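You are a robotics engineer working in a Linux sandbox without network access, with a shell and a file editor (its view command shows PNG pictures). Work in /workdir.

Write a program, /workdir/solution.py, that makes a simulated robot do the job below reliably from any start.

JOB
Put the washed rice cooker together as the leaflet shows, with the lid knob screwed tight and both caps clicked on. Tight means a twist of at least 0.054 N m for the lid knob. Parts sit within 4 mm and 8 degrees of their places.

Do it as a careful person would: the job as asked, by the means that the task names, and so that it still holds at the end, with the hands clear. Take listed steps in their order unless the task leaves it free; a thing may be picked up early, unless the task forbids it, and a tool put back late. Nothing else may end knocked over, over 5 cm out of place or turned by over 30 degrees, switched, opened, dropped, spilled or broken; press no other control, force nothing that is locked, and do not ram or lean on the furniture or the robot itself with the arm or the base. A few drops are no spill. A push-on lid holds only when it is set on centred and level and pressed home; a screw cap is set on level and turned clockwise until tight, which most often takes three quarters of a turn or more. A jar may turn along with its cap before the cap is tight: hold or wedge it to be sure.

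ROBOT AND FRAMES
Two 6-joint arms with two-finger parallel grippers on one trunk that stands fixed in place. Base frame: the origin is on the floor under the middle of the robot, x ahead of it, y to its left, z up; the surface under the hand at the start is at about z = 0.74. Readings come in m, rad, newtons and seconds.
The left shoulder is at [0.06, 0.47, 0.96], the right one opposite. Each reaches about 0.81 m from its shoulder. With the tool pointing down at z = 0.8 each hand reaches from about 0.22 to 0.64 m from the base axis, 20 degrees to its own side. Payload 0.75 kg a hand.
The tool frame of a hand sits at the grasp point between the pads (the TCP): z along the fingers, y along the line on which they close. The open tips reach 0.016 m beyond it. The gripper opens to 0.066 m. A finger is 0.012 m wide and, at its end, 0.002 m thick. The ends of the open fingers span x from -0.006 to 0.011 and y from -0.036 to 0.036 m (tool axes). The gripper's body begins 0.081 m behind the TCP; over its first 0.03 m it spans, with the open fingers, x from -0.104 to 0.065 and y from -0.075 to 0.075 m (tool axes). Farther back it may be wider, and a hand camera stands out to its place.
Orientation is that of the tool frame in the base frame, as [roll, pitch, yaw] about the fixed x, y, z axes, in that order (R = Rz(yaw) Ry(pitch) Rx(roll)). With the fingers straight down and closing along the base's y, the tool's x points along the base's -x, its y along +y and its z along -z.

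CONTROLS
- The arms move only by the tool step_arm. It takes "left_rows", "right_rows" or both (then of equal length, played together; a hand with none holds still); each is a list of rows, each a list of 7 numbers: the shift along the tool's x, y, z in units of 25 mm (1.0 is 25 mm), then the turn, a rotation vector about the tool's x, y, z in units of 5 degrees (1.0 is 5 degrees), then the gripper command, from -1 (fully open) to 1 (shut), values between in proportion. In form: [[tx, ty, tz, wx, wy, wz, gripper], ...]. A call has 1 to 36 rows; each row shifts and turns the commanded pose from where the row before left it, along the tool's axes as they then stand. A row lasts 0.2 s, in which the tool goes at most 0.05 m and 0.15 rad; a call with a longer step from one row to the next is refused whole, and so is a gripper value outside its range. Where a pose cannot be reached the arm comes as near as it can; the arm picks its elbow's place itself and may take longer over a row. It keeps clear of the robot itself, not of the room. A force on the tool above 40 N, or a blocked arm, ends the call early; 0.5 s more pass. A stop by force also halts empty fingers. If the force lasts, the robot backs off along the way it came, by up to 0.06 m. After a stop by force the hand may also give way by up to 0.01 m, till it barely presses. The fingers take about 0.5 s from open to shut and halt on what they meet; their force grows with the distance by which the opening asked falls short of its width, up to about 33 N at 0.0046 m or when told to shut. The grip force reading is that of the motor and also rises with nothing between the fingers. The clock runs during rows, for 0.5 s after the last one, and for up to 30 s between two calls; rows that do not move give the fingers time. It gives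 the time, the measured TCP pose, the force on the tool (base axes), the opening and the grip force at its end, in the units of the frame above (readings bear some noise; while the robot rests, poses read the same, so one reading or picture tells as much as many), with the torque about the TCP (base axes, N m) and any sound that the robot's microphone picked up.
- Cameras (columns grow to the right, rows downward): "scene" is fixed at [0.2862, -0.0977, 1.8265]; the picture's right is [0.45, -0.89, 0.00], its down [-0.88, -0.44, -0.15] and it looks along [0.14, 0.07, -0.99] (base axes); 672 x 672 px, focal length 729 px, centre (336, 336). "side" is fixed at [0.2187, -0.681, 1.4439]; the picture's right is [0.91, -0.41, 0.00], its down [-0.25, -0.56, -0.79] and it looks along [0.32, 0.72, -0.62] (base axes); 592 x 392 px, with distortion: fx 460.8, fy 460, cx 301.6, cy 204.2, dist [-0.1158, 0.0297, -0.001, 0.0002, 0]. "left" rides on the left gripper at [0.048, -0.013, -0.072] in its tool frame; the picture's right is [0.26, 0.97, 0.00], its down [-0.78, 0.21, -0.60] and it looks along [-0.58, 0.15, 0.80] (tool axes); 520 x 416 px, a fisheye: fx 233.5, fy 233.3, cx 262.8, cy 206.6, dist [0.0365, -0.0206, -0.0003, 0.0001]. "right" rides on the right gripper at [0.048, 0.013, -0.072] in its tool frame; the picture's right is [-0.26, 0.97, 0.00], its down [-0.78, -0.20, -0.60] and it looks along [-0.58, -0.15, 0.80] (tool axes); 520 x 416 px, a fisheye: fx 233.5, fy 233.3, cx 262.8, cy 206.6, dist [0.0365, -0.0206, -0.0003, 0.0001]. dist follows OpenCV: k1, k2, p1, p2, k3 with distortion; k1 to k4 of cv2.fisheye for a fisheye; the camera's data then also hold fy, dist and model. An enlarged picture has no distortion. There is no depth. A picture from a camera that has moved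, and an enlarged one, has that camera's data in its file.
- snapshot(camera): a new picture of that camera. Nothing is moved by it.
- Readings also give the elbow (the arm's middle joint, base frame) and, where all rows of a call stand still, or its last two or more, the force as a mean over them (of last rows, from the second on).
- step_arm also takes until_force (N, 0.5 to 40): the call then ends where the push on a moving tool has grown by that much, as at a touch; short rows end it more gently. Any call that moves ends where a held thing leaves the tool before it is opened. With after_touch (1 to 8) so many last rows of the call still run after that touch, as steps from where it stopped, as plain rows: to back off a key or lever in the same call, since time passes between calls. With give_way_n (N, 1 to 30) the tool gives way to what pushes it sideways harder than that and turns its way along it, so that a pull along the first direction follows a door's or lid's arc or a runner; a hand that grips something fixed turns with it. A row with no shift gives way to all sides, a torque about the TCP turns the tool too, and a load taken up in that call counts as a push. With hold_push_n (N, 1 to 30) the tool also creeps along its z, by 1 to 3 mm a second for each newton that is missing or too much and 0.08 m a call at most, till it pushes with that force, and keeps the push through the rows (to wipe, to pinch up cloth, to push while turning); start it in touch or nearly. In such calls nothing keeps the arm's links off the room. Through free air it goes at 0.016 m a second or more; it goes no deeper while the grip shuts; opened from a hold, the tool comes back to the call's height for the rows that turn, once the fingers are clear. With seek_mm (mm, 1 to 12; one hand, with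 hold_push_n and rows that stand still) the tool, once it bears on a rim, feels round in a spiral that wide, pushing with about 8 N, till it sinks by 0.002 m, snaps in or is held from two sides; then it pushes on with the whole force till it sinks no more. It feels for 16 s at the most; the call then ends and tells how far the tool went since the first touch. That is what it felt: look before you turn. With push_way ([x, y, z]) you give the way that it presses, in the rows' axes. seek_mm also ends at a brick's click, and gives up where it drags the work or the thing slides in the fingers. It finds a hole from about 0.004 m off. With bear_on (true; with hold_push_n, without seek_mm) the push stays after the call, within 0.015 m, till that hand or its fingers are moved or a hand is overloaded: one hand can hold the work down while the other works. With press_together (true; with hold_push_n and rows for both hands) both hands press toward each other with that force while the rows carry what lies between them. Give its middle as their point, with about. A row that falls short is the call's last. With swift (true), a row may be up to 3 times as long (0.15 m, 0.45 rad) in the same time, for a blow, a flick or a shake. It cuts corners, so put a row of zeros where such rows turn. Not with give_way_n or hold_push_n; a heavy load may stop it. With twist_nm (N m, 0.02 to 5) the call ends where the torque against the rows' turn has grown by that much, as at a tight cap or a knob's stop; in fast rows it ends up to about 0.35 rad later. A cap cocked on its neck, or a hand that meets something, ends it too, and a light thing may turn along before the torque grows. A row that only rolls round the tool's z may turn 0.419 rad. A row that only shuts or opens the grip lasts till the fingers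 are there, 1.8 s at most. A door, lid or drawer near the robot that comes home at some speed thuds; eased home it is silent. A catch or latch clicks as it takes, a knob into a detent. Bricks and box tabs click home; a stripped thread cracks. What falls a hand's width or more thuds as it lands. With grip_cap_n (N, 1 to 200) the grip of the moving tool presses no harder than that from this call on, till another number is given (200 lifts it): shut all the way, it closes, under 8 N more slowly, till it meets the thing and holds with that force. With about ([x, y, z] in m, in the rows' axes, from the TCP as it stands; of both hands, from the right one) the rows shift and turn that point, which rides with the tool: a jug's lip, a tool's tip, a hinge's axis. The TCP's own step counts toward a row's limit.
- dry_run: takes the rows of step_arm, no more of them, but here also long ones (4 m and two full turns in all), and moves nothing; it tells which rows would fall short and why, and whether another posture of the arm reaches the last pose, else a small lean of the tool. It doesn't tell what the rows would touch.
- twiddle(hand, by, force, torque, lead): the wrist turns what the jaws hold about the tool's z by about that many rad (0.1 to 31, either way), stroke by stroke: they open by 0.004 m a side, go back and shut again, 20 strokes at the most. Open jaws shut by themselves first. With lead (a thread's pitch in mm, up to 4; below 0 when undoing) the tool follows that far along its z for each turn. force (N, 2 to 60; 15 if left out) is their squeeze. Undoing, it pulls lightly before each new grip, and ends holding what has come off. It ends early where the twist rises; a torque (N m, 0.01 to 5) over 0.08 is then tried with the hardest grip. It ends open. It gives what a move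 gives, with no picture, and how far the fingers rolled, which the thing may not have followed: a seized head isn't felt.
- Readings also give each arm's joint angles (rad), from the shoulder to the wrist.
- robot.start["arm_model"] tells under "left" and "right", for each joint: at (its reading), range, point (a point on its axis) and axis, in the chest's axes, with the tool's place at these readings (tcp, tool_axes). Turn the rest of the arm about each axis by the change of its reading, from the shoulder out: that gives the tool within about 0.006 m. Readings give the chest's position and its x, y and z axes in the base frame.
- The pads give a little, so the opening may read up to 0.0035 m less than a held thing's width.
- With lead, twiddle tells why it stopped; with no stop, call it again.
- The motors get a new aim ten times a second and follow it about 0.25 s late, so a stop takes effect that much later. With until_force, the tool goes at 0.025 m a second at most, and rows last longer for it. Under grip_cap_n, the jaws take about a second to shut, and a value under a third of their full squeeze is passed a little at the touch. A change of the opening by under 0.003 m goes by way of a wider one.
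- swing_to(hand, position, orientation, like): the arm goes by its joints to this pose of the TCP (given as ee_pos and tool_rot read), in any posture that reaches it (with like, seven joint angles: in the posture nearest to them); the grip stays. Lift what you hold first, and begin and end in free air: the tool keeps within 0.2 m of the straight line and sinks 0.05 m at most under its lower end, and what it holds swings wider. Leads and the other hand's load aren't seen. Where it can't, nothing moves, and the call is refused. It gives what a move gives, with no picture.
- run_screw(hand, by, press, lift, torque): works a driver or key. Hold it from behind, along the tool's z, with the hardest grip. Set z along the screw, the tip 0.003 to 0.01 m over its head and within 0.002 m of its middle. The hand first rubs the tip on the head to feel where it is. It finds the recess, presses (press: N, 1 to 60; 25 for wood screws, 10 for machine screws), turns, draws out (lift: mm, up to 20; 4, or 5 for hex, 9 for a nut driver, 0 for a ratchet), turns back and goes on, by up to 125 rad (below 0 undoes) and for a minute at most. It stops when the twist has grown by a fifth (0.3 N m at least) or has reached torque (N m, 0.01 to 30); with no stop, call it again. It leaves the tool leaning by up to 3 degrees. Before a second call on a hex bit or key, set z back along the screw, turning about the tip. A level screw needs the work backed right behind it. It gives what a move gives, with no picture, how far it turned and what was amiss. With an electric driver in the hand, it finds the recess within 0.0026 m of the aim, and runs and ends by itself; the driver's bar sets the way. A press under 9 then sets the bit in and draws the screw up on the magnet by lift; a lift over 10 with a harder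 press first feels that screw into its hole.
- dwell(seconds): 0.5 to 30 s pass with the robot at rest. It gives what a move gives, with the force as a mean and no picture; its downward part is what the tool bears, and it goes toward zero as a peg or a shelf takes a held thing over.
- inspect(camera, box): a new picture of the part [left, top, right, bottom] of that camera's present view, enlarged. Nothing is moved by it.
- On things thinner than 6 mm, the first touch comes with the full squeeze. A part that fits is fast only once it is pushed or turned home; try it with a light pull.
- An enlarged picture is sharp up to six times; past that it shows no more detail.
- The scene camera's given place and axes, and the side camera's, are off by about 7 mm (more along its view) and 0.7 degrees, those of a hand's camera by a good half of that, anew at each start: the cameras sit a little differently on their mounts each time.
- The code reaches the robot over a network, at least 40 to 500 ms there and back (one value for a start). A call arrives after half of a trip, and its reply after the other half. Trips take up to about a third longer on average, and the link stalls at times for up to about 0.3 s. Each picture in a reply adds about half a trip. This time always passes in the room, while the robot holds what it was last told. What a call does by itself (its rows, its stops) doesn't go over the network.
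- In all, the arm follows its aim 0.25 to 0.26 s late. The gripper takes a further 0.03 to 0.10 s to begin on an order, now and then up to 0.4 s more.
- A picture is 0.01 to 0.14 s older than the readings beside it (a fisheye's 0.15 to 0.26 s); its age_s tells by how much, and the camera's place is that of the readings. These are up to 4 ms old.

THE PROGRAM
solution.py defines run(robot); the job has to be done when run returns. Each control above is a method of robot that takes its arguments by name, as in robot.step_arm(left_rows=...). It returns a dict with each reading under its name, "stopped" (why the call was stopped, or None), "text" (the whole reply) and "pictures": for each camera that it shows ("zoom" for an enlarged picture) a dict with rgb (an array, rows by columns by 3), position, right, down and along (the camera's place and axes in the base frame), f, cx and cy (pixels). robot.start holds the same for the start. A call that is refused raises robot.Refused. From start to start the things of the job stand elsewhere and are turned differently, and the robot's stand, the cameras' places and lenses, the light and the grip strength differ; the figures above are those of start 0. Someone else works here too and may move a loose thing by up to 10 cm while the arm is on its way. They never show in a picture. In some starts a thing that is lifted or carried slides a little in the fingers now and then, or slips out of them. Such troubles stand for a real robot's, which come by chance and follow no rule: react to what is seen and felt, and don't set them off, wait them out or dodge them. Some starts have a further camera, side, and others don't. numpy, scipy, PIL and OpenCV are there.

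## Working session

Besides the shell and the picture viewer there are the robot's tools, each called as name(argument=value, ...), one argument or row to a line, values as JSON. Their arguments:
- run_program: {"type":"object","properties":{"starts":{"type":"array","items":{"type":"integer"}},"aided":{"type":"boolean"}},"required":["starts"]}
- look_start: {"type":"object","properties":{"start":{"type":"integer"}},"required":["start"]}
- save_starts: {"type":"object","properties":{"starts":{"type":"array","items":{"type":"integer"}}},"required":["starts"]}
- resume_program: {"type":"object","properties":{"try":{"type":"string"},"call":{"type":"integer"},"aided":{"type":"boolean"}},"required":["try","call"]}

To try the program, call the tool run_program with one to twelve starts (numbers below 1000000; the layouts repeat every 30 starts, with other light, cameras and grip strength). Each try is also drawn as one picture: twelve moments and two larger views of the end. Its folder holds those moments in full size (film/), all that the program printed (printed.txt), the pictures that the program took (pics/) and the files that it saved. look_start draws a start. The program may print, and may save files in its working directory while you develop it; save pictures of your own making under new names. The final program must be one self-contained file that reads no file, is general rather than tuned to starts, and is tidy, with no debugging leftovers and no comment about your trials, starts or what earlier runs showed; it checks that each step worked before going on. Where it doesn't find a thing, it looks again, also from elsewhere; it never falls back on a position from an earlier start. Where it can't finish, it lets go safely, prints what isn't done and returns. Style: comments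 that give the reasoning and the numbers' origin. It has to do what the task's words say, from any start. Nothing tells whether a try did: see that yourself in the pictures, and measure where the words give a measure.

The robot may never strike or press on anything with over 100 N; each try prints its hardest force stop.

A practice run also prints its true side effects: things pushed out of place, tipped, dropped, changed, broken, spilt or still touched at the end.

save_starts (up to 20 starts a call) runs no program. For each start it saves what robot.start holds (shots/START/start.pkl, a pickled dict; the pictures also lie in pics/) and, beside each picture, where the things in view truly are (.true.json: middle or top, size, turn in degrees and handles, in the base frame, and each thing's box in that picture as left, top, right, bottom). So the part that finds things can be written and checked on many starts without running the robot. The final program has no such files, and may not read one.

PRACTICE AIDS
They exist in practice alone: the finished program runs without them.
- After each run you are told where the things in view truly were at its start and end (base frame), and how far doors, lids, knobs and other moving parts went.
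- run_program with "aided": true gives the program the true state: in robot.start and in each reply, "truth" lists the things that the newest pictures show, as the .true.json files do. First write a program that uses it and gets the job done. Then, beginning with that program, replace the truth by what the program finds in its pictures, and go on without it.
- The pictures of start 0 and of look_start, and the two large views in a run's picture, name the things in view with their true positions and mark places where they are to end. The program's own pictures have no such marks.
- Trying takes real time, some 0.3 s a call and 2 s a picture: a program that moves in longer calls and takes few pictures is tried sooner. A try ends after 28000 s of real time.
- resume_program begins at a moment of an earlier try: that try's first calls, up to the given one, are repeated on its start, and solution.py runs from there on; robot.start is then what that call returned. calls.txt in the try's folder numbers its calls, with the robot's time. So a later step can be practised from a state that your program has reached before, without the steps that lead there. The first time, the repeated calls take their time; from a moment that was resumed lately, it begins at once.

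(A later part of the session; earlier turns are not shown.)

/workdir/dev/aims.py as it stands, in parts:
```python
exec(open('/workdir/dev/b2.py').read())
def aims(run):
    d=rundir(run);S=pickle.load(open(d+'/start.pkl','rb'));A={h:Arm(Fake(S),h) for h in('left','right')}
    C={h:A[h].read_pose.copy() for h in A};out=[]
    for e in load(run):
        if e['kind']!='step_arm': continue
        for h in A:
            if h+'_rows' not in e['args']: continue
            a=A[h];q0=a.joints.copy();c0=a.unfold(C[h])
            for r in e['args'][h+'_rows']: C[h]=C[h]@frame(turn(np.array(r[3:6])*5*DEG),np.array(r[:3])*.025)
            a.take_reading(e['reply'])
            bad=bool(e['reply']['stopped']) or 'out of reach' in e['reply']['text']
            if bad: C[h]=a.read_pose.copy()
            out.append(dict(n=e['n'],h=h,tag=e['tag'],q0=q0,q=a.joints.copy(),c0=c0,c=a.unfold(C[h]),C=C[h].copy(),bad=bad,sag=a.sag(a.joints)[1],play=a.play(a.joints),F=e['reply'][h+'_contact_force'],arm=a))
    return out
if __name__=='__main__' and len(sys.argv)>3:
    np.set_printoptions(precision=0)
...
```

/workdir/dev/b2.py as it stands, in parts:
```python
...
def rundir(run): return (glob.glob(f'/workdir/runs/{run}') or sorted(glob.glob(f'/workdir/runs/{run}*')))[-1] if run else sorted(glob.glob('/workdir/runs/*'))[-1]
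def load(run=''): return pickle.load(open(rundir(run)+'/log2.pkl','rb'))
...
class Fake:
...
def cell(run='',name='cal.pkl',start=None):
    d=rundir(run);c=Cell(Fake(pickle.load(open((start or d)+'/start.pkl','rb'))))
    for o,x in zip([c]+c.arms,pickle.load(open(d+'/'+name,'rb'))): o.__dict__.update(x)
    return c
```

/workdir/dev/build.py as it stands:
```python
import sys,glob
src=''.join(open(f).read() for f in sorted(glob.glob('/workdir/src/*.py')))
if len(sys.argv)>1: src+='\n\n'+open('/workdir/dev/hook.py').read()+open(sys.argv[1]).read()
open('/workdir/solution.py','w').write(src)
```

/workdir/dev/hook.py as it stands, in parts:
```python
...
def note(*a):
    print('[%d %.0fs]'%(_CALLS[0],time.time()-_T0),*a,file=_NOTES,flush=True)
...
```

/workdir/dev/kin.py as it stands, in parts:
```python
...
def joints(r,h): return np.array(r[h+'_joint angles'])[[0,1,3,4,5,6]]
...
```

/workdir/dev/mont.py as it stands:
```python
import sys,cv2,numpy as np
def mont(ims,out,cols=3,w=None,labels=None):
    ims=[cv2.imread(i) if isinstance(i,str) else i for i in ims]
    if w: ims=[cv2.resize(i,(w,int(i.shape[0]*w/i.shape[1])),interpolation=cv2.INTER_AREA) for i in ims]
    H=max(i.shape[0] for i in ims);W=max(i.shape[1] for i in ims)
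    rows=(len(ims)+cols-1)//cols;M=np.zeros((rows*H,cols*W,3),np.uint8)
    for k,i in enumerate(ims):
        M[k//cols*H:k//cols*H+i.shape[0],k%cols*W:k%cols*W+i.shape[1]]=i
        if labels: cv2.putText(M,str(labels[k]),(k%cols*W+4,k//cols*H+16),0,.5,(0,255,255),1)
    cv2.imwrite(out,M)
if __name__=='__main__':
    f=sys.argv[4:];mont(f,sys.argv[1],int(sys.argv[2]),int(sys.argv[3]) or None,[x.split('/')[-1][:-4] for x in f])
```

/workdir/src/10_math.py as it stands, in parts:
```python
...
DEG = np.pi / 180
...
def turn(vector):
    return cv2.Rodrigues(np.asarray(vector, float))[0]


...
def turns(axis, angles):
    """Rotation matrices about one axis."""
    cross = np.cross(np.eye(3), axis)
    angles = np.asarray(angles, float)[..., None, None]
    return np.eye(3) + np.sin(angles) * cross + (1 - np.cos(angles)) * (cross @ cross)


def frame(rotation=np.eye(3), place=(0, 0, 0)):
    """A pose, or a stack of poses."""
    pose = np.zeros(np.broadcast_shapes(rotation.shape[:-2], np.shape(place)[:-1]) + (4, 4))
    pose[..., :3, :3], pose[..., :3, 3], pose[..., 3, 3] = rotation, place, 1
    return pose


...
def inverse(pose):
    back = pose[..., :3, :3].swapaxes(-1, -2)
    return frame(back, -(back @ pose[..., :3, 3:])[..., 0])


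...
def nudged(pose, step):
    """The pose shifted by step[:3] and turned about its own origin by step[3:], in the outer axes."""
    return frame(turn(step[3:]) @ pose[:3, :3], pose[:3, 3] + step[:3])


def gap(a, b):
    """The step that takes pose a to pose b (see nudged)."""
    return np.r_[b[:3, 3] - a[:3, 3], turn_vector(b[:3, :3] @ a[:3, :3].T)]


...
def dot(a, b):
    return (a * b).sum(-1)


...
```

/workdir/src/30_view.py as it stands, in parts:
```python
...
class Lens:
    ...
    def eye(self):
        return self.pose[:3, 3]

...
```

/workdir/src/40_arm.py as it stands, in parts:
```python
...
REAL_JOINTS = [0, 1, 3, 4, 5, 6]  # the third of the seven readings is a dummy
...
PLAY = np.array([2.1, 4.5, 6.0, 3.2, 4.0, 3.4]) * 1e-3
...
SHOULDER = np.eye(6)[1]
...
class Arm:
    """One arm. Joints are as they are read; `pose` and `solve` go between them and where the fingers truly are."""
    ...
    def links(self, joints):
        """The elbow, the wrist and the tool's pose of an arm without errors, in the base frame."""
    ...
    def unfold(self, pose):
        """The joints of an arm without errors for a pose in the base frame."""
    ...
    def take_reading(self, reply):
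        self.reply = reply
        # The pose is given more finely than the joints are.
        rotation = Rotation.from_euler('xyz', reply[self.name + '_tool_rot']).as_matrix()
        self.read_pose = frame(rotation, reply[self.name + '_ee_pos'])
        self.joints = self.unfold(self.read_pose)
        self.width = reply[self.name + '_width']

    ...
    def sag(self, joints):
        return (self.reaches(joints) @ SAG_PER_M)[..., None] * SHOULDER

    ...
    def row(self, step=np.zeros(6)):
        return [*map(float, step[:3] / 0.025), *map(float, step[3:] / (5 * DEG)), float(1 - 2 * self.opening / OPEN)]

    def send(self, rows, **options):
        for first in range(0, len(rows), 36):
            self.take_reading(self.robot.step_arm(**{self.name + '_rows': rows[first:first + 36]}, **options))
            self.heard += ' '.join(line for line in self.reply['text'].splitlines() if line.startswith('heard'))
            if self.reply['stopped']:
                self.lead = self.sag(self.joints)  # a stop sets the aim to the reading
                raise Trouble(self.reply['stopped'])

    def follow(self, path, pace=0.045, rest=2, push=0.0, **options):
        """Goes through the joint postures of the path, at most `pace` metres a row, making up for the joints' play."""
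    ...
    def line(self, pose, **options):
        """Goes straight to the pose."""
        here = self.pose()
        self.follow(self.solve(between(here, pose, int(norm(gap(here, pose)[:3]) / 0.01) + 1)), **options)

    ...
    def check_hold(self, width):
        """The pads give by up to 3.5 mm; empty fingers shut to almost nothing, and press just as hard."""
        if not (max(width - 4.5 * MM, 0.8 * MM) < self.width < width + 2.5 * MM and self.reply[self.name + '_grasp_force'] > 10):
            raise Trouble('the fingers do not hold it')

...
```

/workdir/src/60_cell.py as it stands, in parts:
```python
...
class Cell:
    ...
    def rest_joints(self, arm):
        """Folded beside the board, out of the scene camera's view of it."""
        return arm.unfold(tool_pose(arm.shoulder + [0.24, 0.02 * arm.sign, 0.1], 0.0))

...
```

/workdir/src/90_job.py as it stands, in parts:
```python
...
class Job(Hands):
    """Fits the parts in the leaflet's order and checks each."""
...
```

```bash
cd /workdir && cat > dev/plot.py <<'E'
import cv2,numpy as np
def scatter(x,y,c=None,title='',xl=None,yl=None,w=520,h=360,r=2):
    x=np.asarray(x,float);y=np.asarray(y,float)
    xl=xl or (x.min(),x.max()+1e-9);yl=yl or (y.min(),y.max()+1e-9)
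    im=np.full((h,w,3),255,np.uint8)
    fx=lambda v:int(40+(v-xl[0])/(xl[1]-xl[0])*(w-50));fy=lambda v:int(h-20-(v-yl[0])/(yl[1]-yl[0])*(h-40))
    for v in np.linspace(*xl,6): cv2.line(im,(fx(v),20),(fx(v),h-20),(220,220,220));cv2.putText(im,'%.3g'%v,(fx(v)-12,h-5),0,.35,(0,0,0))
    for v in np.linspace(*yl,11): cv2.line(im,(40,fy(v)),(w-10,fy(v)),(220,220,220));cv2.putText(im,'%.3g'%v,(2,fy(v)+4),0,.35,(0,0,0))
    for i in range(len(x)): cv2.circle(im,(fx(x[i]),fy(y[i])),r,tuple(c[i]) if c is not None else (0,0,0),-1)
    cv2.putText(im,title,(45,14),0,.45,(0,0,0));return im
def grid(ims,cols,name='/workdir/v/a.png'):
    while len(ims)%cols: ims=ims+[ims[0]*0+255]
    cv2.imwrite(name,np.vstack([np.hstack(ims[i:i+cols]) for i in range(0,len(ims),cols)]))
E
cat > /tmp/an1.py <<'E'
exec(open('/workdir/dev/aims.py').read().split("if __name__")[0])
from plot import *
R=[]
for run in ['027_start2','027_start20','027_start4','027_start6']:
    R+=[dict(o,run=run) for o in aims(run)]
pickle.dump([{k:v for k,v in o.items() if k!='arm'} for o in R],open('/tmp/R.pkl','wb'))
ims=[]
R=[o for o in R if not(o['bad'] or o['tag'] in('screw','press'))]
for j in range(6):
    dq=[(o['q']-o['q0'])[j] for o in R]
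    ims.append(scatter([o['q'][2] for o in R],[(o['c']-o['q'])[j]*1e3 for o in R],[(0,0,255) if d>2e-3 else (255,0,0) if d<-2e-3 else (150,150,150) for d in dq],f'joint {j} aim-q vs elbow',(0.2,2.2),(-50,50)))
grid(ims,3)
E
python3 /tmp/an1.py
```

```text
(no output)
```

View /workdir/v/a.png

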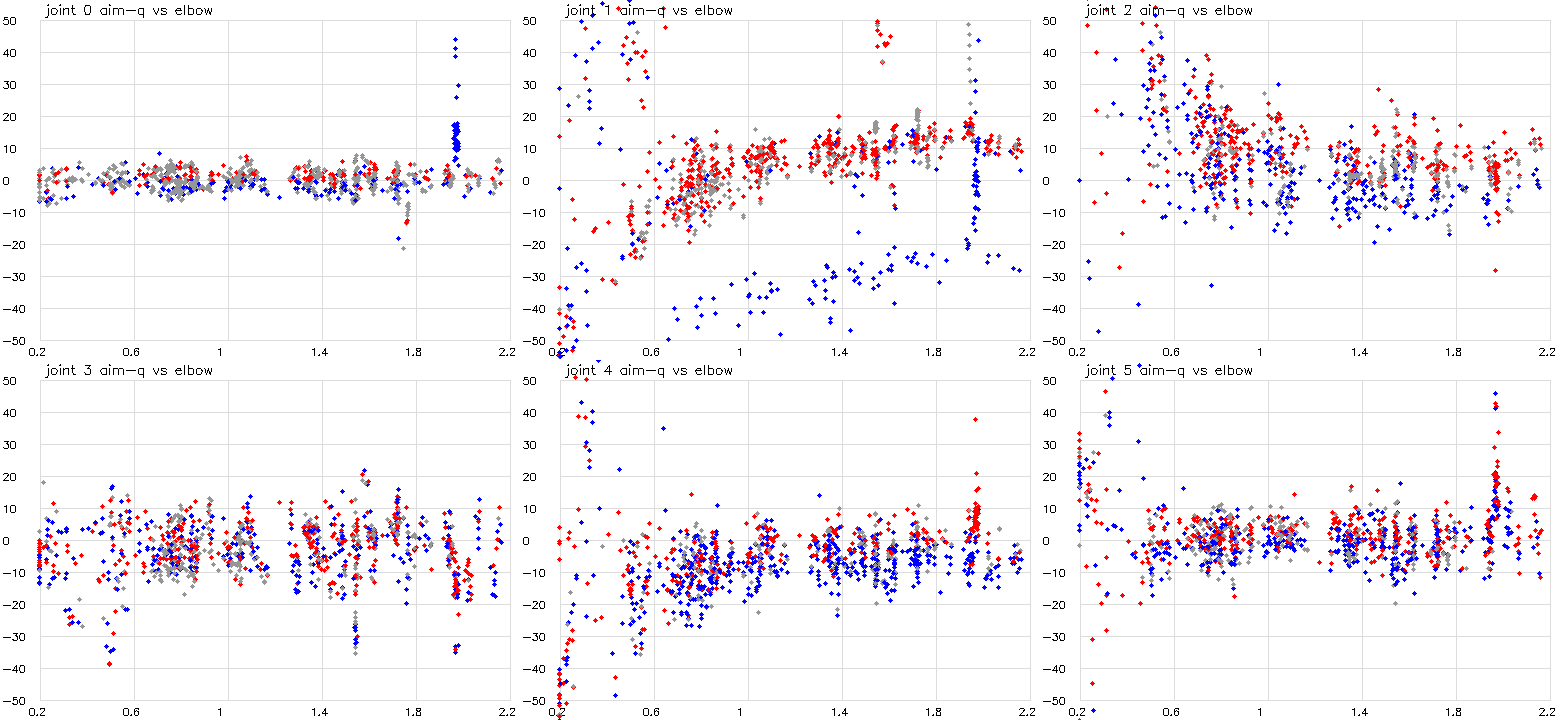

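```bash
cd /workdir && cat > dev/fric.py <<'E'
exec(open('/workdir/dev/b2.py').read())
from plot import *
def segs(run):
    d=rundir(run);S=pickle.load(open(d+'/start.pkl','rb'));A={h:Arm(Fake(S),h) for h in('left','right')}
    C={h:A[h].read_pose.copy() for h in A};out={h:[] for h in A};dead=set()
    for e in load(run):
        if e['kind']!='step_arm': continue
        for h in A:
            if h+'_rows' not in e['args'] or h in dead: continue
            a=A[h];q0=a.joints.copy();P=[C[h]]
            for r in e['args'][h+'_rows']: C[h]=C[h]@frame(turn(np.array(r[3:6])*5*DEG),np.array(r[:3])*.025);P.append(C[h])
            a.take_reading(e['reply'])
            if bool(e['reply']['stopped']) or 'out of reach' in e['reply']['text']: dead.add(h);continue
            out[h].append(dict(n=e['n'],tag=e['tag'],q0=q0,q=a.joints.copy(),P=np.array(P),w=a.width,F=e['reply'][h+'_contact_force'],gf=e['reply'][h+'_grasp_force']))
    return [(run,h,Arm(Fake(S),h),out[h]) for h in A]
def feats(a,q):
    el,wr,T=a.links(q);sh=a.shoulder;tip=T[...,:3,3];hz=T[...,:3,2]
    out=turns(Z,a.sign*q[...,0])[...,0]
    fore=turns(Z,a.sign*q[...,0])@turns(Y,q[...,1]+q[...,2])
    ax3=fore[...,2]*a.sign;ax4=(fore@turns(Z,a.sign*q[...,3]))[...,1];ax5=hz*a.sign
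    tq=lambda ax,r:dot(np.cross(r,-Z),ax)
    return dict(e=dot(el-sh,out),f=dot(wr-el,out),h=dot(tip-wr,out),h3=tq(ax3,tip-wr),h4=tq(ax4,tip-wr),x3=tq(ax3,T[...,:3,0]),x4=tq(ax4,T[...,:3,0]),x5=tq(ax5,T[...,:3,0]))
def model(a,q,p):
    F=feats(a,q);z=0*F['e']
    b=np.stack([z,p[0]*F['e']+p[1]*F['f']+p[2]*F['h'],p[3]*F['f']+p[4]*F['h'],p[5]*F['h3'],p[6]*F['h4'],p[7]*F['x5']],-1)
    pl=p[8:14]+np.r_[0,p[14:17],p[16],0]*abs(b)
    return b*1e-3,pl*1e-3
def predict(a,seg,E,p):
    L=max(len(s['P']) for s in seg)
    P=np.array([np.concatenate([s['P'],np.repeat(s['P'][-1:],L-len(s['P']),0)]) for s in seg])
    T0=a.read_pose;aim=a.unfold(nudged(T0,E*1e-3)@inverse(T0)@P)
    q=np.array([s['q0'] for s in seg]);b,pl=model(a,aim,p)
    for k in range(1,L): q=np.clip(q,aim[:,k]+b[:,k]-pl[:,k],aim[:,k]+b[:,k]+pl[:,k])
    return q,aim[:,-1],b[:,-1],pl[:,-1]
if __name__=='__main__':
    D=[x for r in ['027_start2','027_start20','027_start4','027_start6'] for x in segs(r)]
    D=[(r,h,a,[s for s in seg if s['tag'] not in('screw','press') and s['q'][2]>.45 and abs(s['q']-s['q0']).max()>2e-3]) for r,h,a,seg in D]
    print([len(d[3]) for d in D])
    def res(x):
        return np.concatenate([((np.array([s['q'] for s in seg])-predict(a,seg,x[17+6*i:23+6*i],x[:17])[0])*1e3).ravel() for i,(r,h,a,seg) in enumerate(D)])
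    x0=np.r_[50,35,17,0,0,0,0,0,PLAY*1e3,.72,.3,.3,np.zeros(6*len(D))]
    f=least_squares(res,x0,loss='soft_l1',f_scale=1.,max_nfev=25,diff_step=None,x_scale=np.r_[[10]*8,[1]*6,[.1]*3,[1]*(6*len(D))])
    np.set_printoptions(precision=2)
    x=f.x;print(x[:8],x[8:14],x[14:17])
    for i,(r,h,a,seg) in enumerate(D):
        T0=a.read_pose;C0=nudged(T0,x[17+6*i:23+6*i]*1e-3)
        print(r,h,x[17+6*i:23+6*i],'rot',Rotation.from_matrix(C0[:3,:3]).as_euler('xyz')*1e3,'dq',(a.unfold(C0)-a.joints)*1e3)
    R=res(x).reshape(-1,6);print('mad',np.median(abs(R),0),'p90',np.percentile(abs(R),90,axis=0))
    pickle.dump((x,[(r,h,seg) for r,h,a,seg in D]),open('/tmp/fric.pkl','wb'))
E
time python3 dev/fric.py
```

```text
[141, 32, 146, 56, 91, 70, 311, 10]
[32.42 77.31 -6.43 20.68  7.2  31.63 27.54 -2.24] [2.82 6.62 6.48 2.68 3.96 3.3 ] [0.51 0.13 0.21]
027_start2 left [  0.44  -0.82   9.93 -20.24 -13.62   1.11] rot [-3133.96     6.64  3141.1 ] dq [ -0.42 -16.99  -7.95   1.73   0.61   0.54]
027_start2 right [ -0.28  -0.37   8.4   21.21 -12.51  -1.55] rot [ 3130.98     5.53 -3141.53] dq [  0.25 -16.39  -5.08  -0.25  -3.15   1.76]
027_start20 left [  0.06  -0.43   8.64 -14.67 -13.24   0.12] rot [-3135.54     4.26  3140.08] dq [  1.12 -15.28  -6.2   -1.42   1.78   1.36]
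027_start20 right [  0.11   0.33   7.65  13.16 -18.13  -2.51] rot [3135.03    8.13 3140.69] dq [ -1.05 -15.64  -4.19   3.36  -2.33   1.29]
027_start4 left [ -0.65  -0.38   7.91 -18.02 -10.53  -0.2 ] rot [-3134.16     5.52 -3141.39] dq [  1.86 -12.85  -8.63  -0.09   0.62   1.64]
027_start4 right [  0.16   0.41   8.    11.38 -16.42  -0.43] rot [ 3136.83     7.43 -3140.43] dq [  1.69 -15.2   -4.84  -2.7    0.24   2.41]
027_start6 left [ -0.85   0.56   9.75 -18.19 -16.7   -0.16] rot [-3134.       9.71  3141.05] dq [  1.53 -20.05  -4.01  -1.68  -0.57   1.3 ]
027_start6 right [  0.48  -0.06   9.54  18.32 -15.88   2.15] rot [ 3133.89     6.9  -3139.02] dq [ -0.56 -19.45  -4.57  -0.88  -0.21  -2.6 ]
mad [0.71 1.81 2.57 1.98 2.7  2.39] p90 [2.56 6.78 8.69 5.63 7.99 6.41]
real	0m55.339s
user	0m56.787s
sys	0m0.904s
```

```bash
cd /workdir && cat > /tmp/an2.py <<'E'
exec(open('/workdir/dev/fric.py').read().split("if __name__")[0])
x,D=pickle.load(open('/tmp/fric.pkl','rb'))
i=2;r,h,seg=D[i];a=Arm(Fake(pickle.load(open(rundir(r)+'/start.pkl','rb'))),h)
q,aim,b,pl=predict(a,seg,x[17+6*i:23+6*i],x[:17])
np.set_printoptions(precision=0,formatter={'float':lambda v:'%5.0f'%v})
for k,s in enumerate(seg[8:75],8):
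    print('%3d'%s['n'],s['tag'][:4].ljust(4),'%2d'%(len(s['P'])-1),'el %.2f'%s['q'][2],'dq',np.clip((s['q']-s['q0'])*1e3,-999,999),'lead',(aim[k]+b[k]-s['q'])*1e3,'pl %.0f'%(pl[k,1]*1e3))
E
python3 /tmp/an2.py
```

```text
 24      21 el 1.97 dq [ -790  -999   999   317   232   999] lead [   -3    19     4     3     3     1] pl 18
 47 pick 17 el 1.04 dq [  999   999  -937  -329  -364   999] lead [    3    20     5    -5   -11     2] pl 22
 49 pick  5 el 1.04 dq [   -3    34     3    -5   -51     4] lead [   -1    21    15    -1    -7     2] pl 22
 50 pick  4 el 1.05 dq [   -1    16    11    -0   -16     4] lead [   -2    20    15    -1    -6     3] pl 22
 51 pick  3 el 1.06 dq [   -0     4     7    -2   -12     2] lead [   -2    23     9     1    -2     3] pl 22
 52 pick  3 el 1.07 dq [   -2     1     9     1    -8     1] lead [    0    25     0    -0     6     5] pl 22
 53 pick  3 el 1.07 dq [    1     3    -1    -1     1     3] lead [    4    26    -7     0     9     3] pl 22
 54 pick  3 el 1.06 dq [    2     8    -6    -1     1     1] lead [    3    22    -8     1    10     2] pl 22
 55 pick  3 el 1.06 dq [    1     2    -4     0     3     0] lead [    2    23    -9     1     7     2] pl 22
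 57 pick  8 el 1.05 dq [   -0   -52    -5     7    55   -20] lead [    3   -20   -10     2    10    -0] pl 22
 58 put  10 el 0.99 dq [ -228   -67   -57    53    -7  -497] lead [   -2    22     1     3    -3    -4] pl 22
 59 put   4 el 1.01 dq [   -2     8    19     5   -24    -3] lead [   -2    23     1    -1     3    -2] pl 22
 60 put   3 el 1.01 dq [   -2    10    -2    -4    -2     2] lead [   -1    21     3    -5    -3     6] pl 22
 61 put   3 el 1.01 dq [   -0    -1     2     0    -4     1] lead [    4    22     6    -9    -4    10] pl 22
 62 put   3 el 1.02 dq [    5    -1     6   -13    -5    12] lead [    1    23     3     0    -2     2] pl 22
 65 put   4 el 1.04 dq [   -1     5    19    -1   -34    -4] lead [   -0    18    16     1    -9    -2] pl 22
 66 put   3 el 1.05 dq [   -0    -0    11     0   -11    -3] lead [   -0    19    17     1    -9    -2] pl 22
 67 put   3 el 1.04 dq [    1     5    -2    -1    -1     3] lead [   -1    13    27     2   -17    -4] pl 22
 68 put   3 el 1.07 dq [   -0    -1    23    -2   -27    -2] lead [   -1    22     5     5     9    -3] pl 22
 69 put   3 el 1.07 dq [   -2    -0     2     4    -1     8] lead [    1    28    -5     0    10     1] pl 22
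 70 put   3 el 1.05 dq [    0    10   -16     0    12    -6] lead [    0    18     1    -0    -2    -1] pl 22
 71 put   3 el 1.05 dq [    0     2     0    -1    -6    -1] lead [    0    19     1    -2     1     5] pl 22
 72 put   3 el 1.05 dq [    0     1    -3     1     2     1] lead [   -0     8     3    -3    -2     4] pl 22
 73 put   2 el 1.05 dq [   -0    -1     2     2    -2    -1] lead [    0     9     2    -5     0     5] pl 22
 74 put   9 el 1.03 dq [    0   -70   -24    10    83   -24] lead [    0   -13   -19     2    13     0] pl 22
 85 pick 14 el 1.80 dq [  -18  -387   831   409  -527  -999] lead [   -0    11    10    -4     2     4] pl 19
 87 pick  5 el 1.82 dq [    1    37    18    11   -57    -8] lead [    3    14    16     3   -13    -8] pl 18
 88 pick  4 el 1.84 dq [    5    18    17    19   -46   -30] lead [    1    18     7    -4     3     5] pl 18
 89 pick  3 el 1.84 dq [   -0    13     1    -3    -1    10] lead [   -3    19    -4    -1     6    -0] pl 18
 90 pick  3 el 1.83 dq [   -1    11   -10    -3     3     3] lead [   -3    16    -4     3     4    -7] pl 18
 91 pick  2 el 1.83 dq [   -1     0    -1    -3     0    -5] lead [   -2    16    -3     5     4    -2] pl 18
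 92 pick  7 el 1.82 dq [   -2   -60   -13   -23    77    26] lead [   -0   -25    -2    -1     6     7] pl 19
 93 put  18 el 0.74 dq [ -361   444  -999    49   732  -495] lead [    2    19    14    -1    -4     2] pl 23
 94 put   4 el 0.77 dq [    6    -1    34    -9   -29     1] lead [    3    28    -7    -1     6     1] pl 23
 95 put   3 el 0.77 dq [    1     9    -2     0     0    -4] lead [    4    32   -18    -1     6    -2] pl 23
 98 put   4 el 0.76 dq [    6    21   -10    -2   -23   -11] lead [    1    25    -9     1    -1    -1] pl 23
 99 put   3 el 0.77 dq [   -3    -2     7     7    -5    -6] lead [   -3    27    -4     6     2     1] pl 23
100 put   3 el 0.78 dq [   -2     2     9     5    -6    -0] lead [   -3    26    -7     4     7     1] pl 23
101 put   3 el 0.78 dq [   -2    -1     2     0    -1    -1] lead [   -3    26    -8     3    10    -2] pl 23
102 put   3 el 0.78 dq [   -2     2     5     4     1    -2] lead [   -1    32   -13    -0    11     0] pl 23
103 put   3 el 0.77 dq [    1     8   -12    -1     6    -3] lead [    2    29   -12    -3     6     3] pl 23
104 put   3 el 0.77 dq [   -1     7    -2     1    -2    -2] lead [    5    28   -10    -7     2    10] pl 23
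105 put   3 el 0.77 dq [    3    15    -4    -9    -6    12] lead [    4    23    -7    -2    -2     2] pl 23
106 put   3 el 0.77 dq [    0     4     0    -2   -14    -7] lead [    3    27     3     4    -2    -0] pl 23
107 put   3 el 0.76 dq [   -0     2    -3     1     2    -1] lead [    4    20     6     4    -5     1] pl 23
108 put   2 el 0.75 dq [    1     9   -11     1     4     2] lead [    2    11    17     3    -9    -1] pl 23
109 put   9 el 0.69 dq [    1   -36   -64    -7   101    23] lead [    1   -20   -11    -1     4     7] pl 23
111 pick 19 el 1.30 dq [ -322  -319   615   -17  -283   999] lead [   -1    30   -13     1    17     1] pl 22
113 pick  7 el 1.29 dq [    9    55   -11    -6   -18     7] lead [    4    22    -8    -4     2     3] pl 22
114 pick  4 el 1.29 dq [    5    16    -4    -6   -22    -1] lead [    4    21    -5    -3     2     4] pl 21
115 pick  3 el 1.29 dq [    5     2     4    -5    -9     6] lead [   -0    22     3     1     1    -1] pl 21
116 pick  3 el 1.30 dq [   -1     2     5     1    -4    -4] lead [   -4    22     3     7     3    -4] pl 21
117 pick  3 el 1.30 dq [   -6     1     0    13     0    -6] lead [   -0    24     4    -1    -1    -1] pl 21
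118 pick  3 el 1.30 dq [    1     0     3    -3    -3     3] lead [    2    25     1    -4     0     1] pl 21
119 pick  2 el 1.30 dq [    1     0     1    -3    -1     2] lead [    0    25     1    -1     2    -2] pl 21
120 pick  8 el 1.27 dq [   -0   -36   -27   -10    75    11] lead [    0   -22   -11     2     4     4] pl 22
121 put  19 el 0.66 dq [  486   142  -617  -178   341   999] lead [    1    11    12     1    -1    -1] pl 23
122 put   3 el 0.67 dq [    0     1    13     6    -4     1] lead [    1    10    20     4    -9    -2] pl 23
123 put   3 el 0.69 dq [    1     0    21    -1   -17     1] lead [    0    10    12     7    -4    -4] pl 23
126 put   4 el 0.72 dq [   -9     2    30    30   -53   -20] lead [   -3     9    11     5    -7    -2] pl 23
127 put   3 el 0.73 dq [   -3    -1    12     5   -14    -1] lead [   -1    10    -0    -0     1    -6] pl 23
128 put   3 el 0.73 dq [   -0     1    -2    -0     0    -9] lead [   -1     8    -0    -1     0    -0] pl 23
129 put   3 el 0.73 dq [   -0    -0     1    -1    -2     5] lead [   -1     9    -2    -2     3     0] pl 23
130 put   3 el 0.74 dq [    0    -0     5    -2    -1    -5] lead [   -1     9    -8    -0     5    -3] pl 23
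131 put   3 el 0.74 dq [   -0    -2     4     0    -4    -0] lead [   -1    15   -15    -1     9    -3] pl 23
132 put   3 el 0.74 dq [    0     1    -2    -0     1     0] lead [   -1    14   -16    -1     8    -7] pl 23
133 put   3 el 0.73 dq [   -0     2   -11    -0     6    -5] lead [   -1    12    -6    -0     2    -2] pl 23
```

```bash
cd /workdir && cat > exp/e14.py <<'E'
def experiment(robot):
    c=Job(robot);a=c.arms[0]
    for b in c.arms: b.follow([c.rest_joints(b)])
    np.set_printoptions(formatter={'float':lambda v:'%6.1f'%v})
    for q0 in (np.array([0.7,1.0,0.75,0.1,0.9,0.2]),):
        a.follow([q0-0.03*SHOULDER,q0]);aim=a.joints+a.lead;ref=a.joints.copy();aim0=aim.copy()
        def step(d,rest=2):
            nonlocal aim
            P=a.links(np.array([aim,aim+d])-a.sag(aim))[2]
            a.send([a.row(gap(np.eye(4),inverse(P[0])@P[1]))]+[a.row()]*rest);aim=aim+d
            note('aim',(aim-aim0)*1e3,'q',(a.joints-ref)*1e3,'raw',(np.array(a.reply['left_joint angles'])[REAL_JOINTS]-ref)*1e3)
        for k in range(4): step(np.zeros(6))
        for j,d,ns in ((2,3e-3,(8,14,10)),(4,3e-3,(6,10,6)),(0,1e-3,(8,12,8)),(1,3e-3,(6,22,18)),(5,3e-3,(5,8,5))):
            note('joint',j)
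            for s,n in zip((1,-1,1),ns):
                for k in range(n): step(np.eye(6)[j]*d*s)
E
python3 dev/build.py exp/e14.py
```

```text
(no output)
```

run_program(
  starts=[2],
  aided=true,
)

```text
start 2: the program ran to its end; ended at 186 s after 153 calls; force stops 0; side effects: rc body is still touched; picture: runs/028_start2/film.png
truly, at the start (base frame, m): inner pot middle [0.586, 0.279, 0.789], turned -90.0 degrees; steam basket middle [0.419, 0.279, 0.768], turned -90.0 degrees; cooker lid middle [0.542, -0.163, 0.769], turned -35.0 degrees; drip cup middle [0.413, -0.013, 0.769], turned -124.0 degrees; paddle holder middle [0.392, -0.063, 0.771], turned -93.0 degrees; rice paddle middle [0.406, -0.222, 0.824], turned -90.0 degrees; lid knob middle [0.324, -0.158, 0.757], turned 102.0 degrees; vent cap middle [0.414, -0.189, 0.757], turned -32.0 degrees; switch cap middle [0.356, 0.08, 0.757], turned 114.0 degrees; walnut board middle [0.501, 0.054, 0.761], turned -90.0 degrees; rice cooker middle [0.551, 0.065, 0.802], turned -90.0 degrees; tamari flask middle [0.366, -0.355, 0.756], turned -87.0 degrees; mirin flask middle [0.441, -0.355, 0.756], turned -94.0 degrees
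truly, at the end (base frame, m): inner pot middle [0.586, 0.278, 0.789], turned -90.0 degrees; steam basket middle [0.419, 0.278, 0.768], turned -90.0 degrees; cooker lid middle [0.542, -0.164, 0.769], turned -35.0 degrees; drip cup middle [0.413, -0.014, 0.769], turned -124.0 degrees; paddle holder middle [0.391, -0.064, 0.771], turned -93.0 degrees; rice paddle middle [0.406, -0.223, 0.824], turned -90.0 degrees; lid knob middle [0.324, -0.158, 0.757], turned 102.0 degrees; vent cap middle [0.414, -0.19, 0.757], turned -32.0 degrees; switch cap middle [0.356, 0.079, 0.757], turned 114.0 degrees; rice cooker middle [0.55, 0.062, 0.802], turned -89.0 degrees; walnut board middle [0.501, 0.053, 0.761], turned -90.0 degrees; green teacup middle [0.724, 0.189, 0.773], turned -90.0 degrees; white cruet middle [0.716, 0.269, 0.778], turned -50.0 degrees; rice cooker leaflet middle [0.869, -0.038, 0.873], turned -91.0 degrees; tamari flask middle [0.366, -0.355, 0.756], turned -87.0 degrees; brown carton left bottom flap middle [0.386, -0.525, 0.748], turned to 0.0 degrees (shut 90.0, open 0.0)
truly, parts that move: brown carton left bottom flap turns from 90 (shut) to 0 (open) degrees: 0 at the start, 0 to 0 on the way, 0 at the end; brown carton front bottom flap turns from 90 (shut) to 0 (open) degrees: 0 at the start, 0 to 0 on the way, 0 at the end; brown carton left wall turns from 90 (shut) to 0 (open) degrees: 2 at the start, 2 to 2 on the way, 2 at the end
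```

```bash
cd /workdir && sed -i 's/np.array(\[0.7,1.0,0.75,0.1,0.9,0.2\])/np.array([0.7,0.72,0.75,0.1,0.9,0.2])/' exp/e14.py && python3 dev/build.py exp/e14.py && python3 - <<'E'
exec(open('/workdir/dev/b2.py').read())
a=Arm(Fake(pickle.load(open('shots/2/start.pkl','rb'))),'left');print(a.links(np.array([0.7,0.72,0.75,0.1,0.9,0.2]))[2][:3,3]*1e3)
E
```

```text
[ 570.4   19.6 1033.7]
```

run_program(
  starts=[2],
)

```text
start 2: the program ran to its end; ended at 186 s after 153 calls; force stops 0; side effects: none; picture: runs/029_start2/film.png
truly, at the start (base frame, m): inner pot middle [0.586, 0.279, 0.789], turned -90.0 degrees; steam basket middle [0.419, 0.279, 0.768], turned -90.0 degrees; cooker lid middle [0.542, -0.163, 0.769], turned -35.0 degrees; drip cup middle [0.413, -0.013, 0.769], turned -124.0 degrees; paddle holder middle [0.392, -0.063, 0.771], turned -93.0 degrees; rice paddle middle [0.406, -0.222, 0.824], turned -90.0 degrees; lid knob middle [0.324, -0.158, 0.757], turned 102.0 degrees; vent cap middle [0.414, -0.189, 0.757], turned -32.0 degrees; switch cap middle [0.356, 0.08, 0.757], turned 114.0 degrees; walnut board middle [0.501, 0.054, 0.761], turned -90.0 degrees; rice cooker middle [0.551, 0.065, 0.802], turned -90.0 degrees; tamari flask middle [0.366, -0.355, 0.756], turned -87.0 degrees; mirin flask middle [0.441, -0.355, 0.756], turned -94.0 degrees
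truly, at the end (base frame, m): inner pot middle [0.586, 0.279, 0.789], turned -90.0 degrees; steam basket middle [0.419, 0.279, 0.768], turned -90.0 degrees; cooker lid middle [0.542, -0.163, 0.769], turned -35.0 degrees; drip cup middle [0.413, -0.013, 0.769], turned -124.0 degrees; paddle holder middle [0.392, -0.063, 0.771], turned -93.0 degrees; rice paddle middle [0.406, -0.222, 0.824], turned -90.0 degrees; lid knob middle [0.324, -0.158, 0.757], turned 102.0 degrees; vent cap middle [0.414, -0.189, 0.757], turned -32.0 degrees; switch cap middle [0.356, 0.08, 0.757], turned 114.0 degrees; rice cooker middle [0.551, 0.065, 0.802], turned -90.0 degrees; walnut board middle [0.501, 0.054, 0.761], turned -90.0 degrees; tamari flask middle [0.366, -0.355, 0.756], turned -87.0 degrees; brown carton left bottom flap middle [0.386, -0.525, 0.748], turned to 0.0 degrees (shut 90.0, open 0.0); brown carton front bottom flap middle [0.382, -0.555, 0.742], turned to 0.0 degrees (shut 90.0, open 0.0); green teacup middle [0.724, 0.189, 0.773], turned -90.0 degrees; mirin flask middle [0.441, -0.355, 0.756], turned -94.0 degrees
truly, parts that move: brown carton left bottom flap turns from 90 (shut) to 0 (open) degrees: 0 at the start, 0 to 0 on the way, 0 at the end; brown carton front bottom flap turns from 90 (shut) to 0 (open) degrees: 0 at the start, 0 to 0 on the way, 0 at the end; brown carton left wall turns from 90 (shut) to 0 (open) degrees: 2 at the start, 2 to 2 on the way, 2 at the end
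```

```bash
cd /workdir && sed 's/\] raw.*/]/; s/^\[[0-9]* [0-9]*s\] //' runs/029_start2/notes.txt | awk '{gsub(/\[/,"");gsub(/\]/,""); if($1=="aim") printf "%4.0f%4.0f%4.0f%4.0f%4.0f |%5.1f%6.1f%6.1f%6.1f%6.1f%6.1f\n",$2,$3,$4,$6,$7,$9,$10,$11,$12,$13,$14; else print}' | pr -2 -t -w 140 -l 200
```

```text
   0   0   0   0   0 |	0.3  -0.5   1.0	 -0.8  -2.4   0.0	      	-2   0	12   6	 0 |  0.7   4.7	 21.3	3.2  -8.3  -2.5
   0   0   0   0   0 |	0.0   1.3  -2.3	  1.5  -0.9  -2.1	      	-3   0	12   6	 0 |  0.6   4.2	 22.9	3.4  -9.4  -2.9
   0   0   0   0   0 |	0.9  -0.3   0.7	 -1.4  -4.5   0.9	      	-4   0	12   6	 0 | -0.7   3.7	 24.2	0.4  -9.9  -0.6
   0   0   0   0   0 |	1.0   1.2  -2.7	 -1.6  -2.6   1.3	      	-3   0	12   6	 0 | -0.9   3.8	 24.1	0.6  -9.8  -0.9
joint 2								      	-2   0	12   6	 0 | -1.1   4.3	 22.8	0.7  -9.0  -0.9
   0   0   3   0   0 |	1.1   1.2  14.1	  0.3 -19.9   0.4	      	-1   0	12   6	 0 | -1.5   5.2	 20.5	1.9  -3.8  -0.7
   0   0   6   0   0 |	0.3   2.2  15.6	  4.6 -19.1  -1.7	      	 0   0	12   6	 0 | -1.5   3.6	 23.7	2.8  -7.5  -2.0
   0   0   9   0   0 |	0.9   0.0  19.8	 -0.5 -11.4   0.5	      	 1   0	12   6	 0 | -1.1   4.0	 24.9	1.7 -12.2  -4.5
   0   0  12   0   0 |	1.2  -0.5  21.3	 -1.3 -14.2   0.5	      	 2   0	12   6	 0 | -1.0   4.2	 28.4	4.1 -13.9  -7.1
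   0   0  15   0   0 |	1.9   0.2  25.5	 -3.5 -20.2   3.1	      	 3   0	12   6	 0 |  1.0   5.6	 28.2  -0.0 -14.9  -3.1
   0   0  18   0   0 |	1.4   0.5  43.9	 -1.9 -31.5   1.2	      	 4   0	12   6	 0 |  2.8   4.2	 31.9	2.0 -16.8  -6.1
   0   0  21   0   0 |	1.7   1.4  46.7	 -4.7 -29.0   1.4	      joint 1
   0   0  24   0   0 |	1.7   0.7  49.5	 -2.2 -26.0   3.0	      	 4   3	12   6	 0 |  3.1   4.1	 32.4	1.8 -17.3  -5.9
   0   0  21   0   0 |	1.5   1.8  46.3	 -1.7 -18.6   2.7	      	 4   6	12   6	 0 |  2.9   3.5	 30.1	4.9 -15.4  -6.2
   0   0  18   0   0 |	1.3   0.8  46.5	 -0.1 -25.4   0.9	      	 4   9	12   6	 0 |  3.6   3.9	 29.2	3.9 -15.4  -3.6
   0   0  15   0   0 |	1.6   0.8  42.5	 -1.2 -23.4   1.6	      	 4  12	12   6	 0 |  3.1   5.6	 26.3	4.6 -10.4  -6.3
   0   0  12   0   0 |	1.4   2.9  30.4	 -3.2 -15.5   1.0	      	 4  15	12   6	 0 |  3.9   6.7	 24.8	2.0 -11.1  -3.0
   0   0   9   0   0 |	1.2   1.1  30.8	  0.5 -18.2  -0.8	      	 4  18	12   6	 0 |  4.3   7.2	 25.8	1.5 -17.0  -2.3
   0   0   6   0   0 |	1.8   1.8  24.2	 -2.4 -13.5   3.1	      	 4  15	12   6	 0 |  4.1   6.7	 32.7	2.9 -17.1  -3.4
   0   0   3   0   0 |	1.5   1.8  21.8	  0.4 -13.9   2.2	      	 4  12	12   6	 0 |  3.6   7.6	 31.1	5.4 -14.4  -6.1
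   0   0   0   0   0 |	1.3   1.9  24.1	  1.9 -27.0   0.0	      	 4   9	12   6	 0 |  4.2  10.2	 23.9	1.8  -4.2  -2.4
   0   0  -3   0   0 |	1.8   2.0  23.5	 -1.6 -24.6   1.4	      	 4   6	12   6	 0 |  3.9   8.9	 26.9	3.6  -9.9  -5.0
   0   0  -6   0   0 |	2.0   1.3  10.1	 -1.6 -15.6   1.0	      	 4   3	12   6	 0 |  4.0   9.3	 24.5	2.2  -7.9  -3.9
   0   0  -9   0   0 |	1.8   1.5   9.5	 -1.4 -15.1   0.8	      	 4   0	12   6	 0 |  4.2   8.8	 19.1	5.2  -8.2  -4.4
   0   0 -12   0   0 |	1.8   2.6  -0.3	  2.3 -11.2   1.1	      	 4  -3	12   6	 0 |  4.4   7.5	 23.5	5.2 -11.2  -4.5
   0   0 -15   0   0 |	2.0   3.3  -7.9	  1.4  -8.6   2.5	      	 4  -6	12   6	 0 |  4.1   8.9	 20.4	5.8  -7.7  -4.4
   0   0 -18   0   0 |	1.4   1.9  -5.2	  2.3 -14.9   0.5	      	 4  -9	12   6	 0 |  4.6   8.0	 21.7	3.0  -7.8  -2.3
   0   0 -15   0   0 |	1.2   2.7   1.5	  4.4 -20.4  -1.5	      	 4 -12	12   6	 0 |  4.6   6.6	 24.1	3.3  -9.3  -4.4
   0   0 -12   0   0 |	1.9   2.8   2.2	  1.4 -21.0   0.8	      	 4 -15	12   6	 0 |  4.6   5.9	 21.5	3.3  -1.7  -4.4
   0   0  -9   0   0 |	1.7   2.5   4.9	  1.8 -23.3   0.2	      	 4 -18	12   6	 0 |  4.9   5.3	 35.5	1.3 -22.3  -3.1
   0   0  -6   0   0 |	2.2   2.2  22.0	  0.2 -31.4   1.4	      	 4 -21	12   6	 0 |  5.0   5.0	 34.7	1.2 -21.2  -2.9
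   0   0  -3   0   0 |	1.6   1.5  23.2	  0.3 -23.5  -1.3	      	 4 -24	12   6	 0 |  4.6   3.4	 34.7	1.4 -19.6  -3.2
   0   0   0   0   0 |	1.5   1.9  22.6	  0.8 -24.8  -0.5	      	 4 -27	12   6	 0 |  3.9   4.1	 31.6	4.8 -15.7  -5.0
   0   0   3   0   0 |	1.4   1.7  31.3	 -0.1 -30.1   0.3	      	 4 -30	12   6	 0 |  5.0   1.1	 31.9	1.4 -16.6  -3.1
   0   0   6   0   0 |	1.1   1.9  22.8	  1.8 -17.6  -1.4	      	 4 -33	12   6	 0 |  4.5  -4.0	 33.1	2.8 -16.3  -3.4
   0   0   9   0   0 |	1.2   2.3  22.9	  0.4 -20.1  -0.4	      	 4 -36	12   6	 0 |  3.8  -4.2	 30.7	5.0 -13.5  -6.6
   0   0  12   0   0 |	0.8   0.9  37.2	  0.9 -29.6  -1.8	      	 4 -39	12   6	 0 |  4.7 -10.9	 34.7	4.9 -16.1  -3.2
joint 4								      	 4 -42	12   6	 0 |  4.2 -14.8	 32.6	5.4 -15.8  -6.0
   0   0  12   3   0 |	1.3   1.0  37.4	 -0.5 -25.3  -0.8	      	 4 -45	12   6	 0 |  4.3 -13.4	 27.5	4.3 -12.2  -4.3
   0   0  12   6   0 |	1.3   1.1  36.6	 -0.6 -24.6  -0.7	      	 4 -48	12   6	 0 |  4.1 -14.4	 27.6	4.3 -11.3  -4.4
   0   0  12   9   0 |	1.0   2.3  34.9	  0.1 -22.2  -0.8	      	 4 -45	12   6	 0 |  4.3 -17.2	 31.6	4.9 -16.8  -5.2
   0   0  12  12   0 |	0.6   0.5  39.4	  2.2 -25.7  -4.3	      	 4 -42	12   6	 0 |  4.0 -18.6	 37.6	4.6 -21.3  -4.9
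   0   0  12  15   0 |	1.4   1.7  33.2	 -3.0  -8.1  -0.5	      	 4 -39	12   6	 0 |  3.4 -20.5	 41.3	6.8 -27.3  -8.0
   0   0  12  18   0 |	1.6   0.8  37.3	 -4.9  -9.1   1.1	      	 4 -36	12   6	 0 |  4.0 -19.5	 34.3	3.2 -16.3  -5.9
   0   0  12  15   0 |	1.7   1.2  36.6	 -5.1  -8.8   1.3	      	 4 -33	12   6	 0 |  3.2 -18.9	 31.3	3.7 -13.8  -6.5
   0   0  12  12   0 |	1.7   0.9  35.6	 -0.7  -8.7   0.3	      	 4 -30	12   6	 0 |  3.3 -18.6	 29.5	3.2 -13.2  -6.4
   0   0  12   9   0 |	2.2   1.8  32.2	 -3.0  -6.5   3.7	      	 4 -27	12   6	 0 |  3.4 -20.8	 29.4	7.6 -14.9  -9.0
   0   0  12   6   0 |	1.1   2.4  15.0	  0.8	3.0  -1.0	      	 4 -24	12   6	 0 |  4.2 -20.1	 27.6	5.5 -15.6  -4.5
   0   0  12   3   0 |	1.2   4.1  16.5	 -0.5  -7.8   0.5	      	 4 -21	12   6	 0 |  4.1 -19.7	 26.7	5.6 -15.2  -4.6
   0   0  12   0   0 |	1.7   3.7  17.3	 -2.1  -8.1   1.7	      	 4 -18	12   6	 0 |  4.1 -19.7	 27.2	5.6 -15.6  -4.6
   0   0  12  -3   0 |	1.5   2.7  21.1	 -2.1 -20.0   0.1	      	 4 -15	12   6	 0 |  3.5 -20.0	 27.0	8.3  -9.6  -8.0
   0   0  12  -6   0 |	1.7   3.0  20.8	 -2.2 -20.0   0.2	      	 4 -12	12   6	 0 |  3.9 -15.9	 24.8	5.2  -9.3  -4.6
   0   0  12  -9   0 |	2.1   2.6  32.7	  0.9 -33.7   2.8	      	 4  -9	12   6	 0 |  3.8 -15.0	 24.2	6.0 -13.8  -5.7
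   0   0  12 -12   0 |	2.1   2.6  32.7	  0.9 -33.7   2.8	      	 4  -6	12   6	 0 |  3.5 -13.3	 23.6	7.7 -12.9  -7.1
   0   0  12  -9   0 |	2.0   2.2  33.1	  0.7 -34.6   2.6	      	 4  -3	12   6	 0 |  3.4  -9.2	 23.9	7.5  -9.8  -7.5
   0   0  12  -6   0 |	1.8   3.7  28.9	  1.0 -24.1   1.7	      	 4   0	12   6	 0 |  3.4  -8.6	 24.6	7.6 -11.0  -7.6
   0   0  12  -3   0 |	1.7   4.2  27.6	  1.0 -23.3   1.7	      	 4   3	12   6	 0 |  3.9  -3.5	 26.5	5.6 -14.6  -6.4
   0   0  12   0   0 |	1.9   3.6  24.8	  0.7 -14.5   1.6	      	 4   6	12   6	 0 |  3.8  -0.5	 25.0	5.5 -13.6  -7.3
   0   0  12   3   0 |	2.1   1.8  29.0	  0.3 -18.7   1.3	      joint 5
   0   0  12   6   0 |	1.8   1.3  30.1	  0.8 -18.4   1.0	      	 4   6	12   6	 3 |  4.0  -0.2	 25.2	5.4 -14.0  -7.2
joint 0								      	 4   6	12   6	 6 |  4.7   1.6	 21.4	2.3 -11.2   6.8
   1   0  12   6   0 |	1.7   1.8  28.8	  0.8 -17.6   1.0	      	 4   6	12   6	 9 |  4.4   1.5	 22.5	4.3 -12.0   3.8
   2   0  12   6   0 |	1.3   3.6  26.9	  0.9 -14.9  -0.2	      	 4   6	12   6	12 |  4.3   1.8	 22.1	4.9 -10.1   4.0
   3   0  12   6   0 |	2.3   2.8  29.3	 -2.3 -16.2   2.3	      	 4   6	12   6	15 |  4.4   1.1	 25.1	5.0 -12.4   3.9
   4   0  12   6   0 |	4.9   0.5  34.4	 -5.6 -18.9   6.1	      	 4   6	12   6	12 |  5.4   1.1	 26.4	1.8 -13.3   6.5
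   5   0  12   6   0 |	4.4   1.9  31.6	 -2.0 -17.4  -1.8	      	 4   6	12   6	 9 |  5.5   2.3	 24.8	2.0 -12.0   6.7
   6   0  12   6   0 |	4.6   1.7  32.6	 -2.2 -18.2  -1.6	      	 4   6	12   6	 6 |  5.2   2.2	 26.0	2.3 -13.1   6.3
   7   0  12   6   0 |	5.8   2.1  35.8	 -2.4 -21.5  -2.3	      	 4   6	12   6	 3 |  5.1   1.6	 28.0	2.5 -14.5   5.9
   8   0  12   6   0 |	7.9   2.6  35.1	 -2.2 -21.6  -1.6	      	 4   6	12   6	 0 |  4.4   2.8	 26.4  10.4 -12.8  -6.7
   7   0  12   6   0 |	8.2   2.6  33.9	 -2.5 -20.5  -1.1	      	 4   6	12   6	-3 |  4.6   1.7	 29.1  10.3 -14.4  -6.6
   6   0  12   6   0 |	8.3   3.1  32.8	 -2.6 -19.8  -0.9	      	 4   6	12   6	-6 |  4.8   3.5	 26.6	0.8 -13.7  -5.9
   5   0  12   6   0 |	8.4   1.8  29.1	  2.3 -11.1  -1.2	      	 4   6	12   6	-9 |  5.4   2.5	 30.0  -1.6 -17.5  -5.5
   4   0  12   6   0 |	7.5   1.9  28.1	  4.2 -10.3  -3.0	      	 4   6	12   6	-6 |  5.5   2.3	 31.4  -1.4 -17.7  -5.3
   3   0  12   6   0 |	6.0   2.2  27.5	  3.8 -10.1  -2.4	      	 4   6	12   6	-3 |  5.6   2.5	 31.9  -1.5 -18.5  -5.2
   2   0  12   6   0 |	4.9   2.3  27.5	  7.2 -10.6  -5.3	      	 4   6	12   6	 0 |  5.6   2.2	 33.1	2.8 -18.8  -5.2
   1   0  12   6   0 |	3.9   3.6  24.5	  7.9  -8.8  -6.3	      	 4   6	12   6	 3 |  5.5   1.7	 34.7	3.0 -19.9  -5.5
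   0   0  12   6   0 |	1.1   3.2  24.8	  8.9 -10.3  -8.8	      	 4   6	12   6	 6 |  5.0   2.6	 33.4	4.9 -18.4   2.3
  -1   0  12   6   0 |	1.0   3.8  22.6	  8.9  -8.7  -8.8	      end
```

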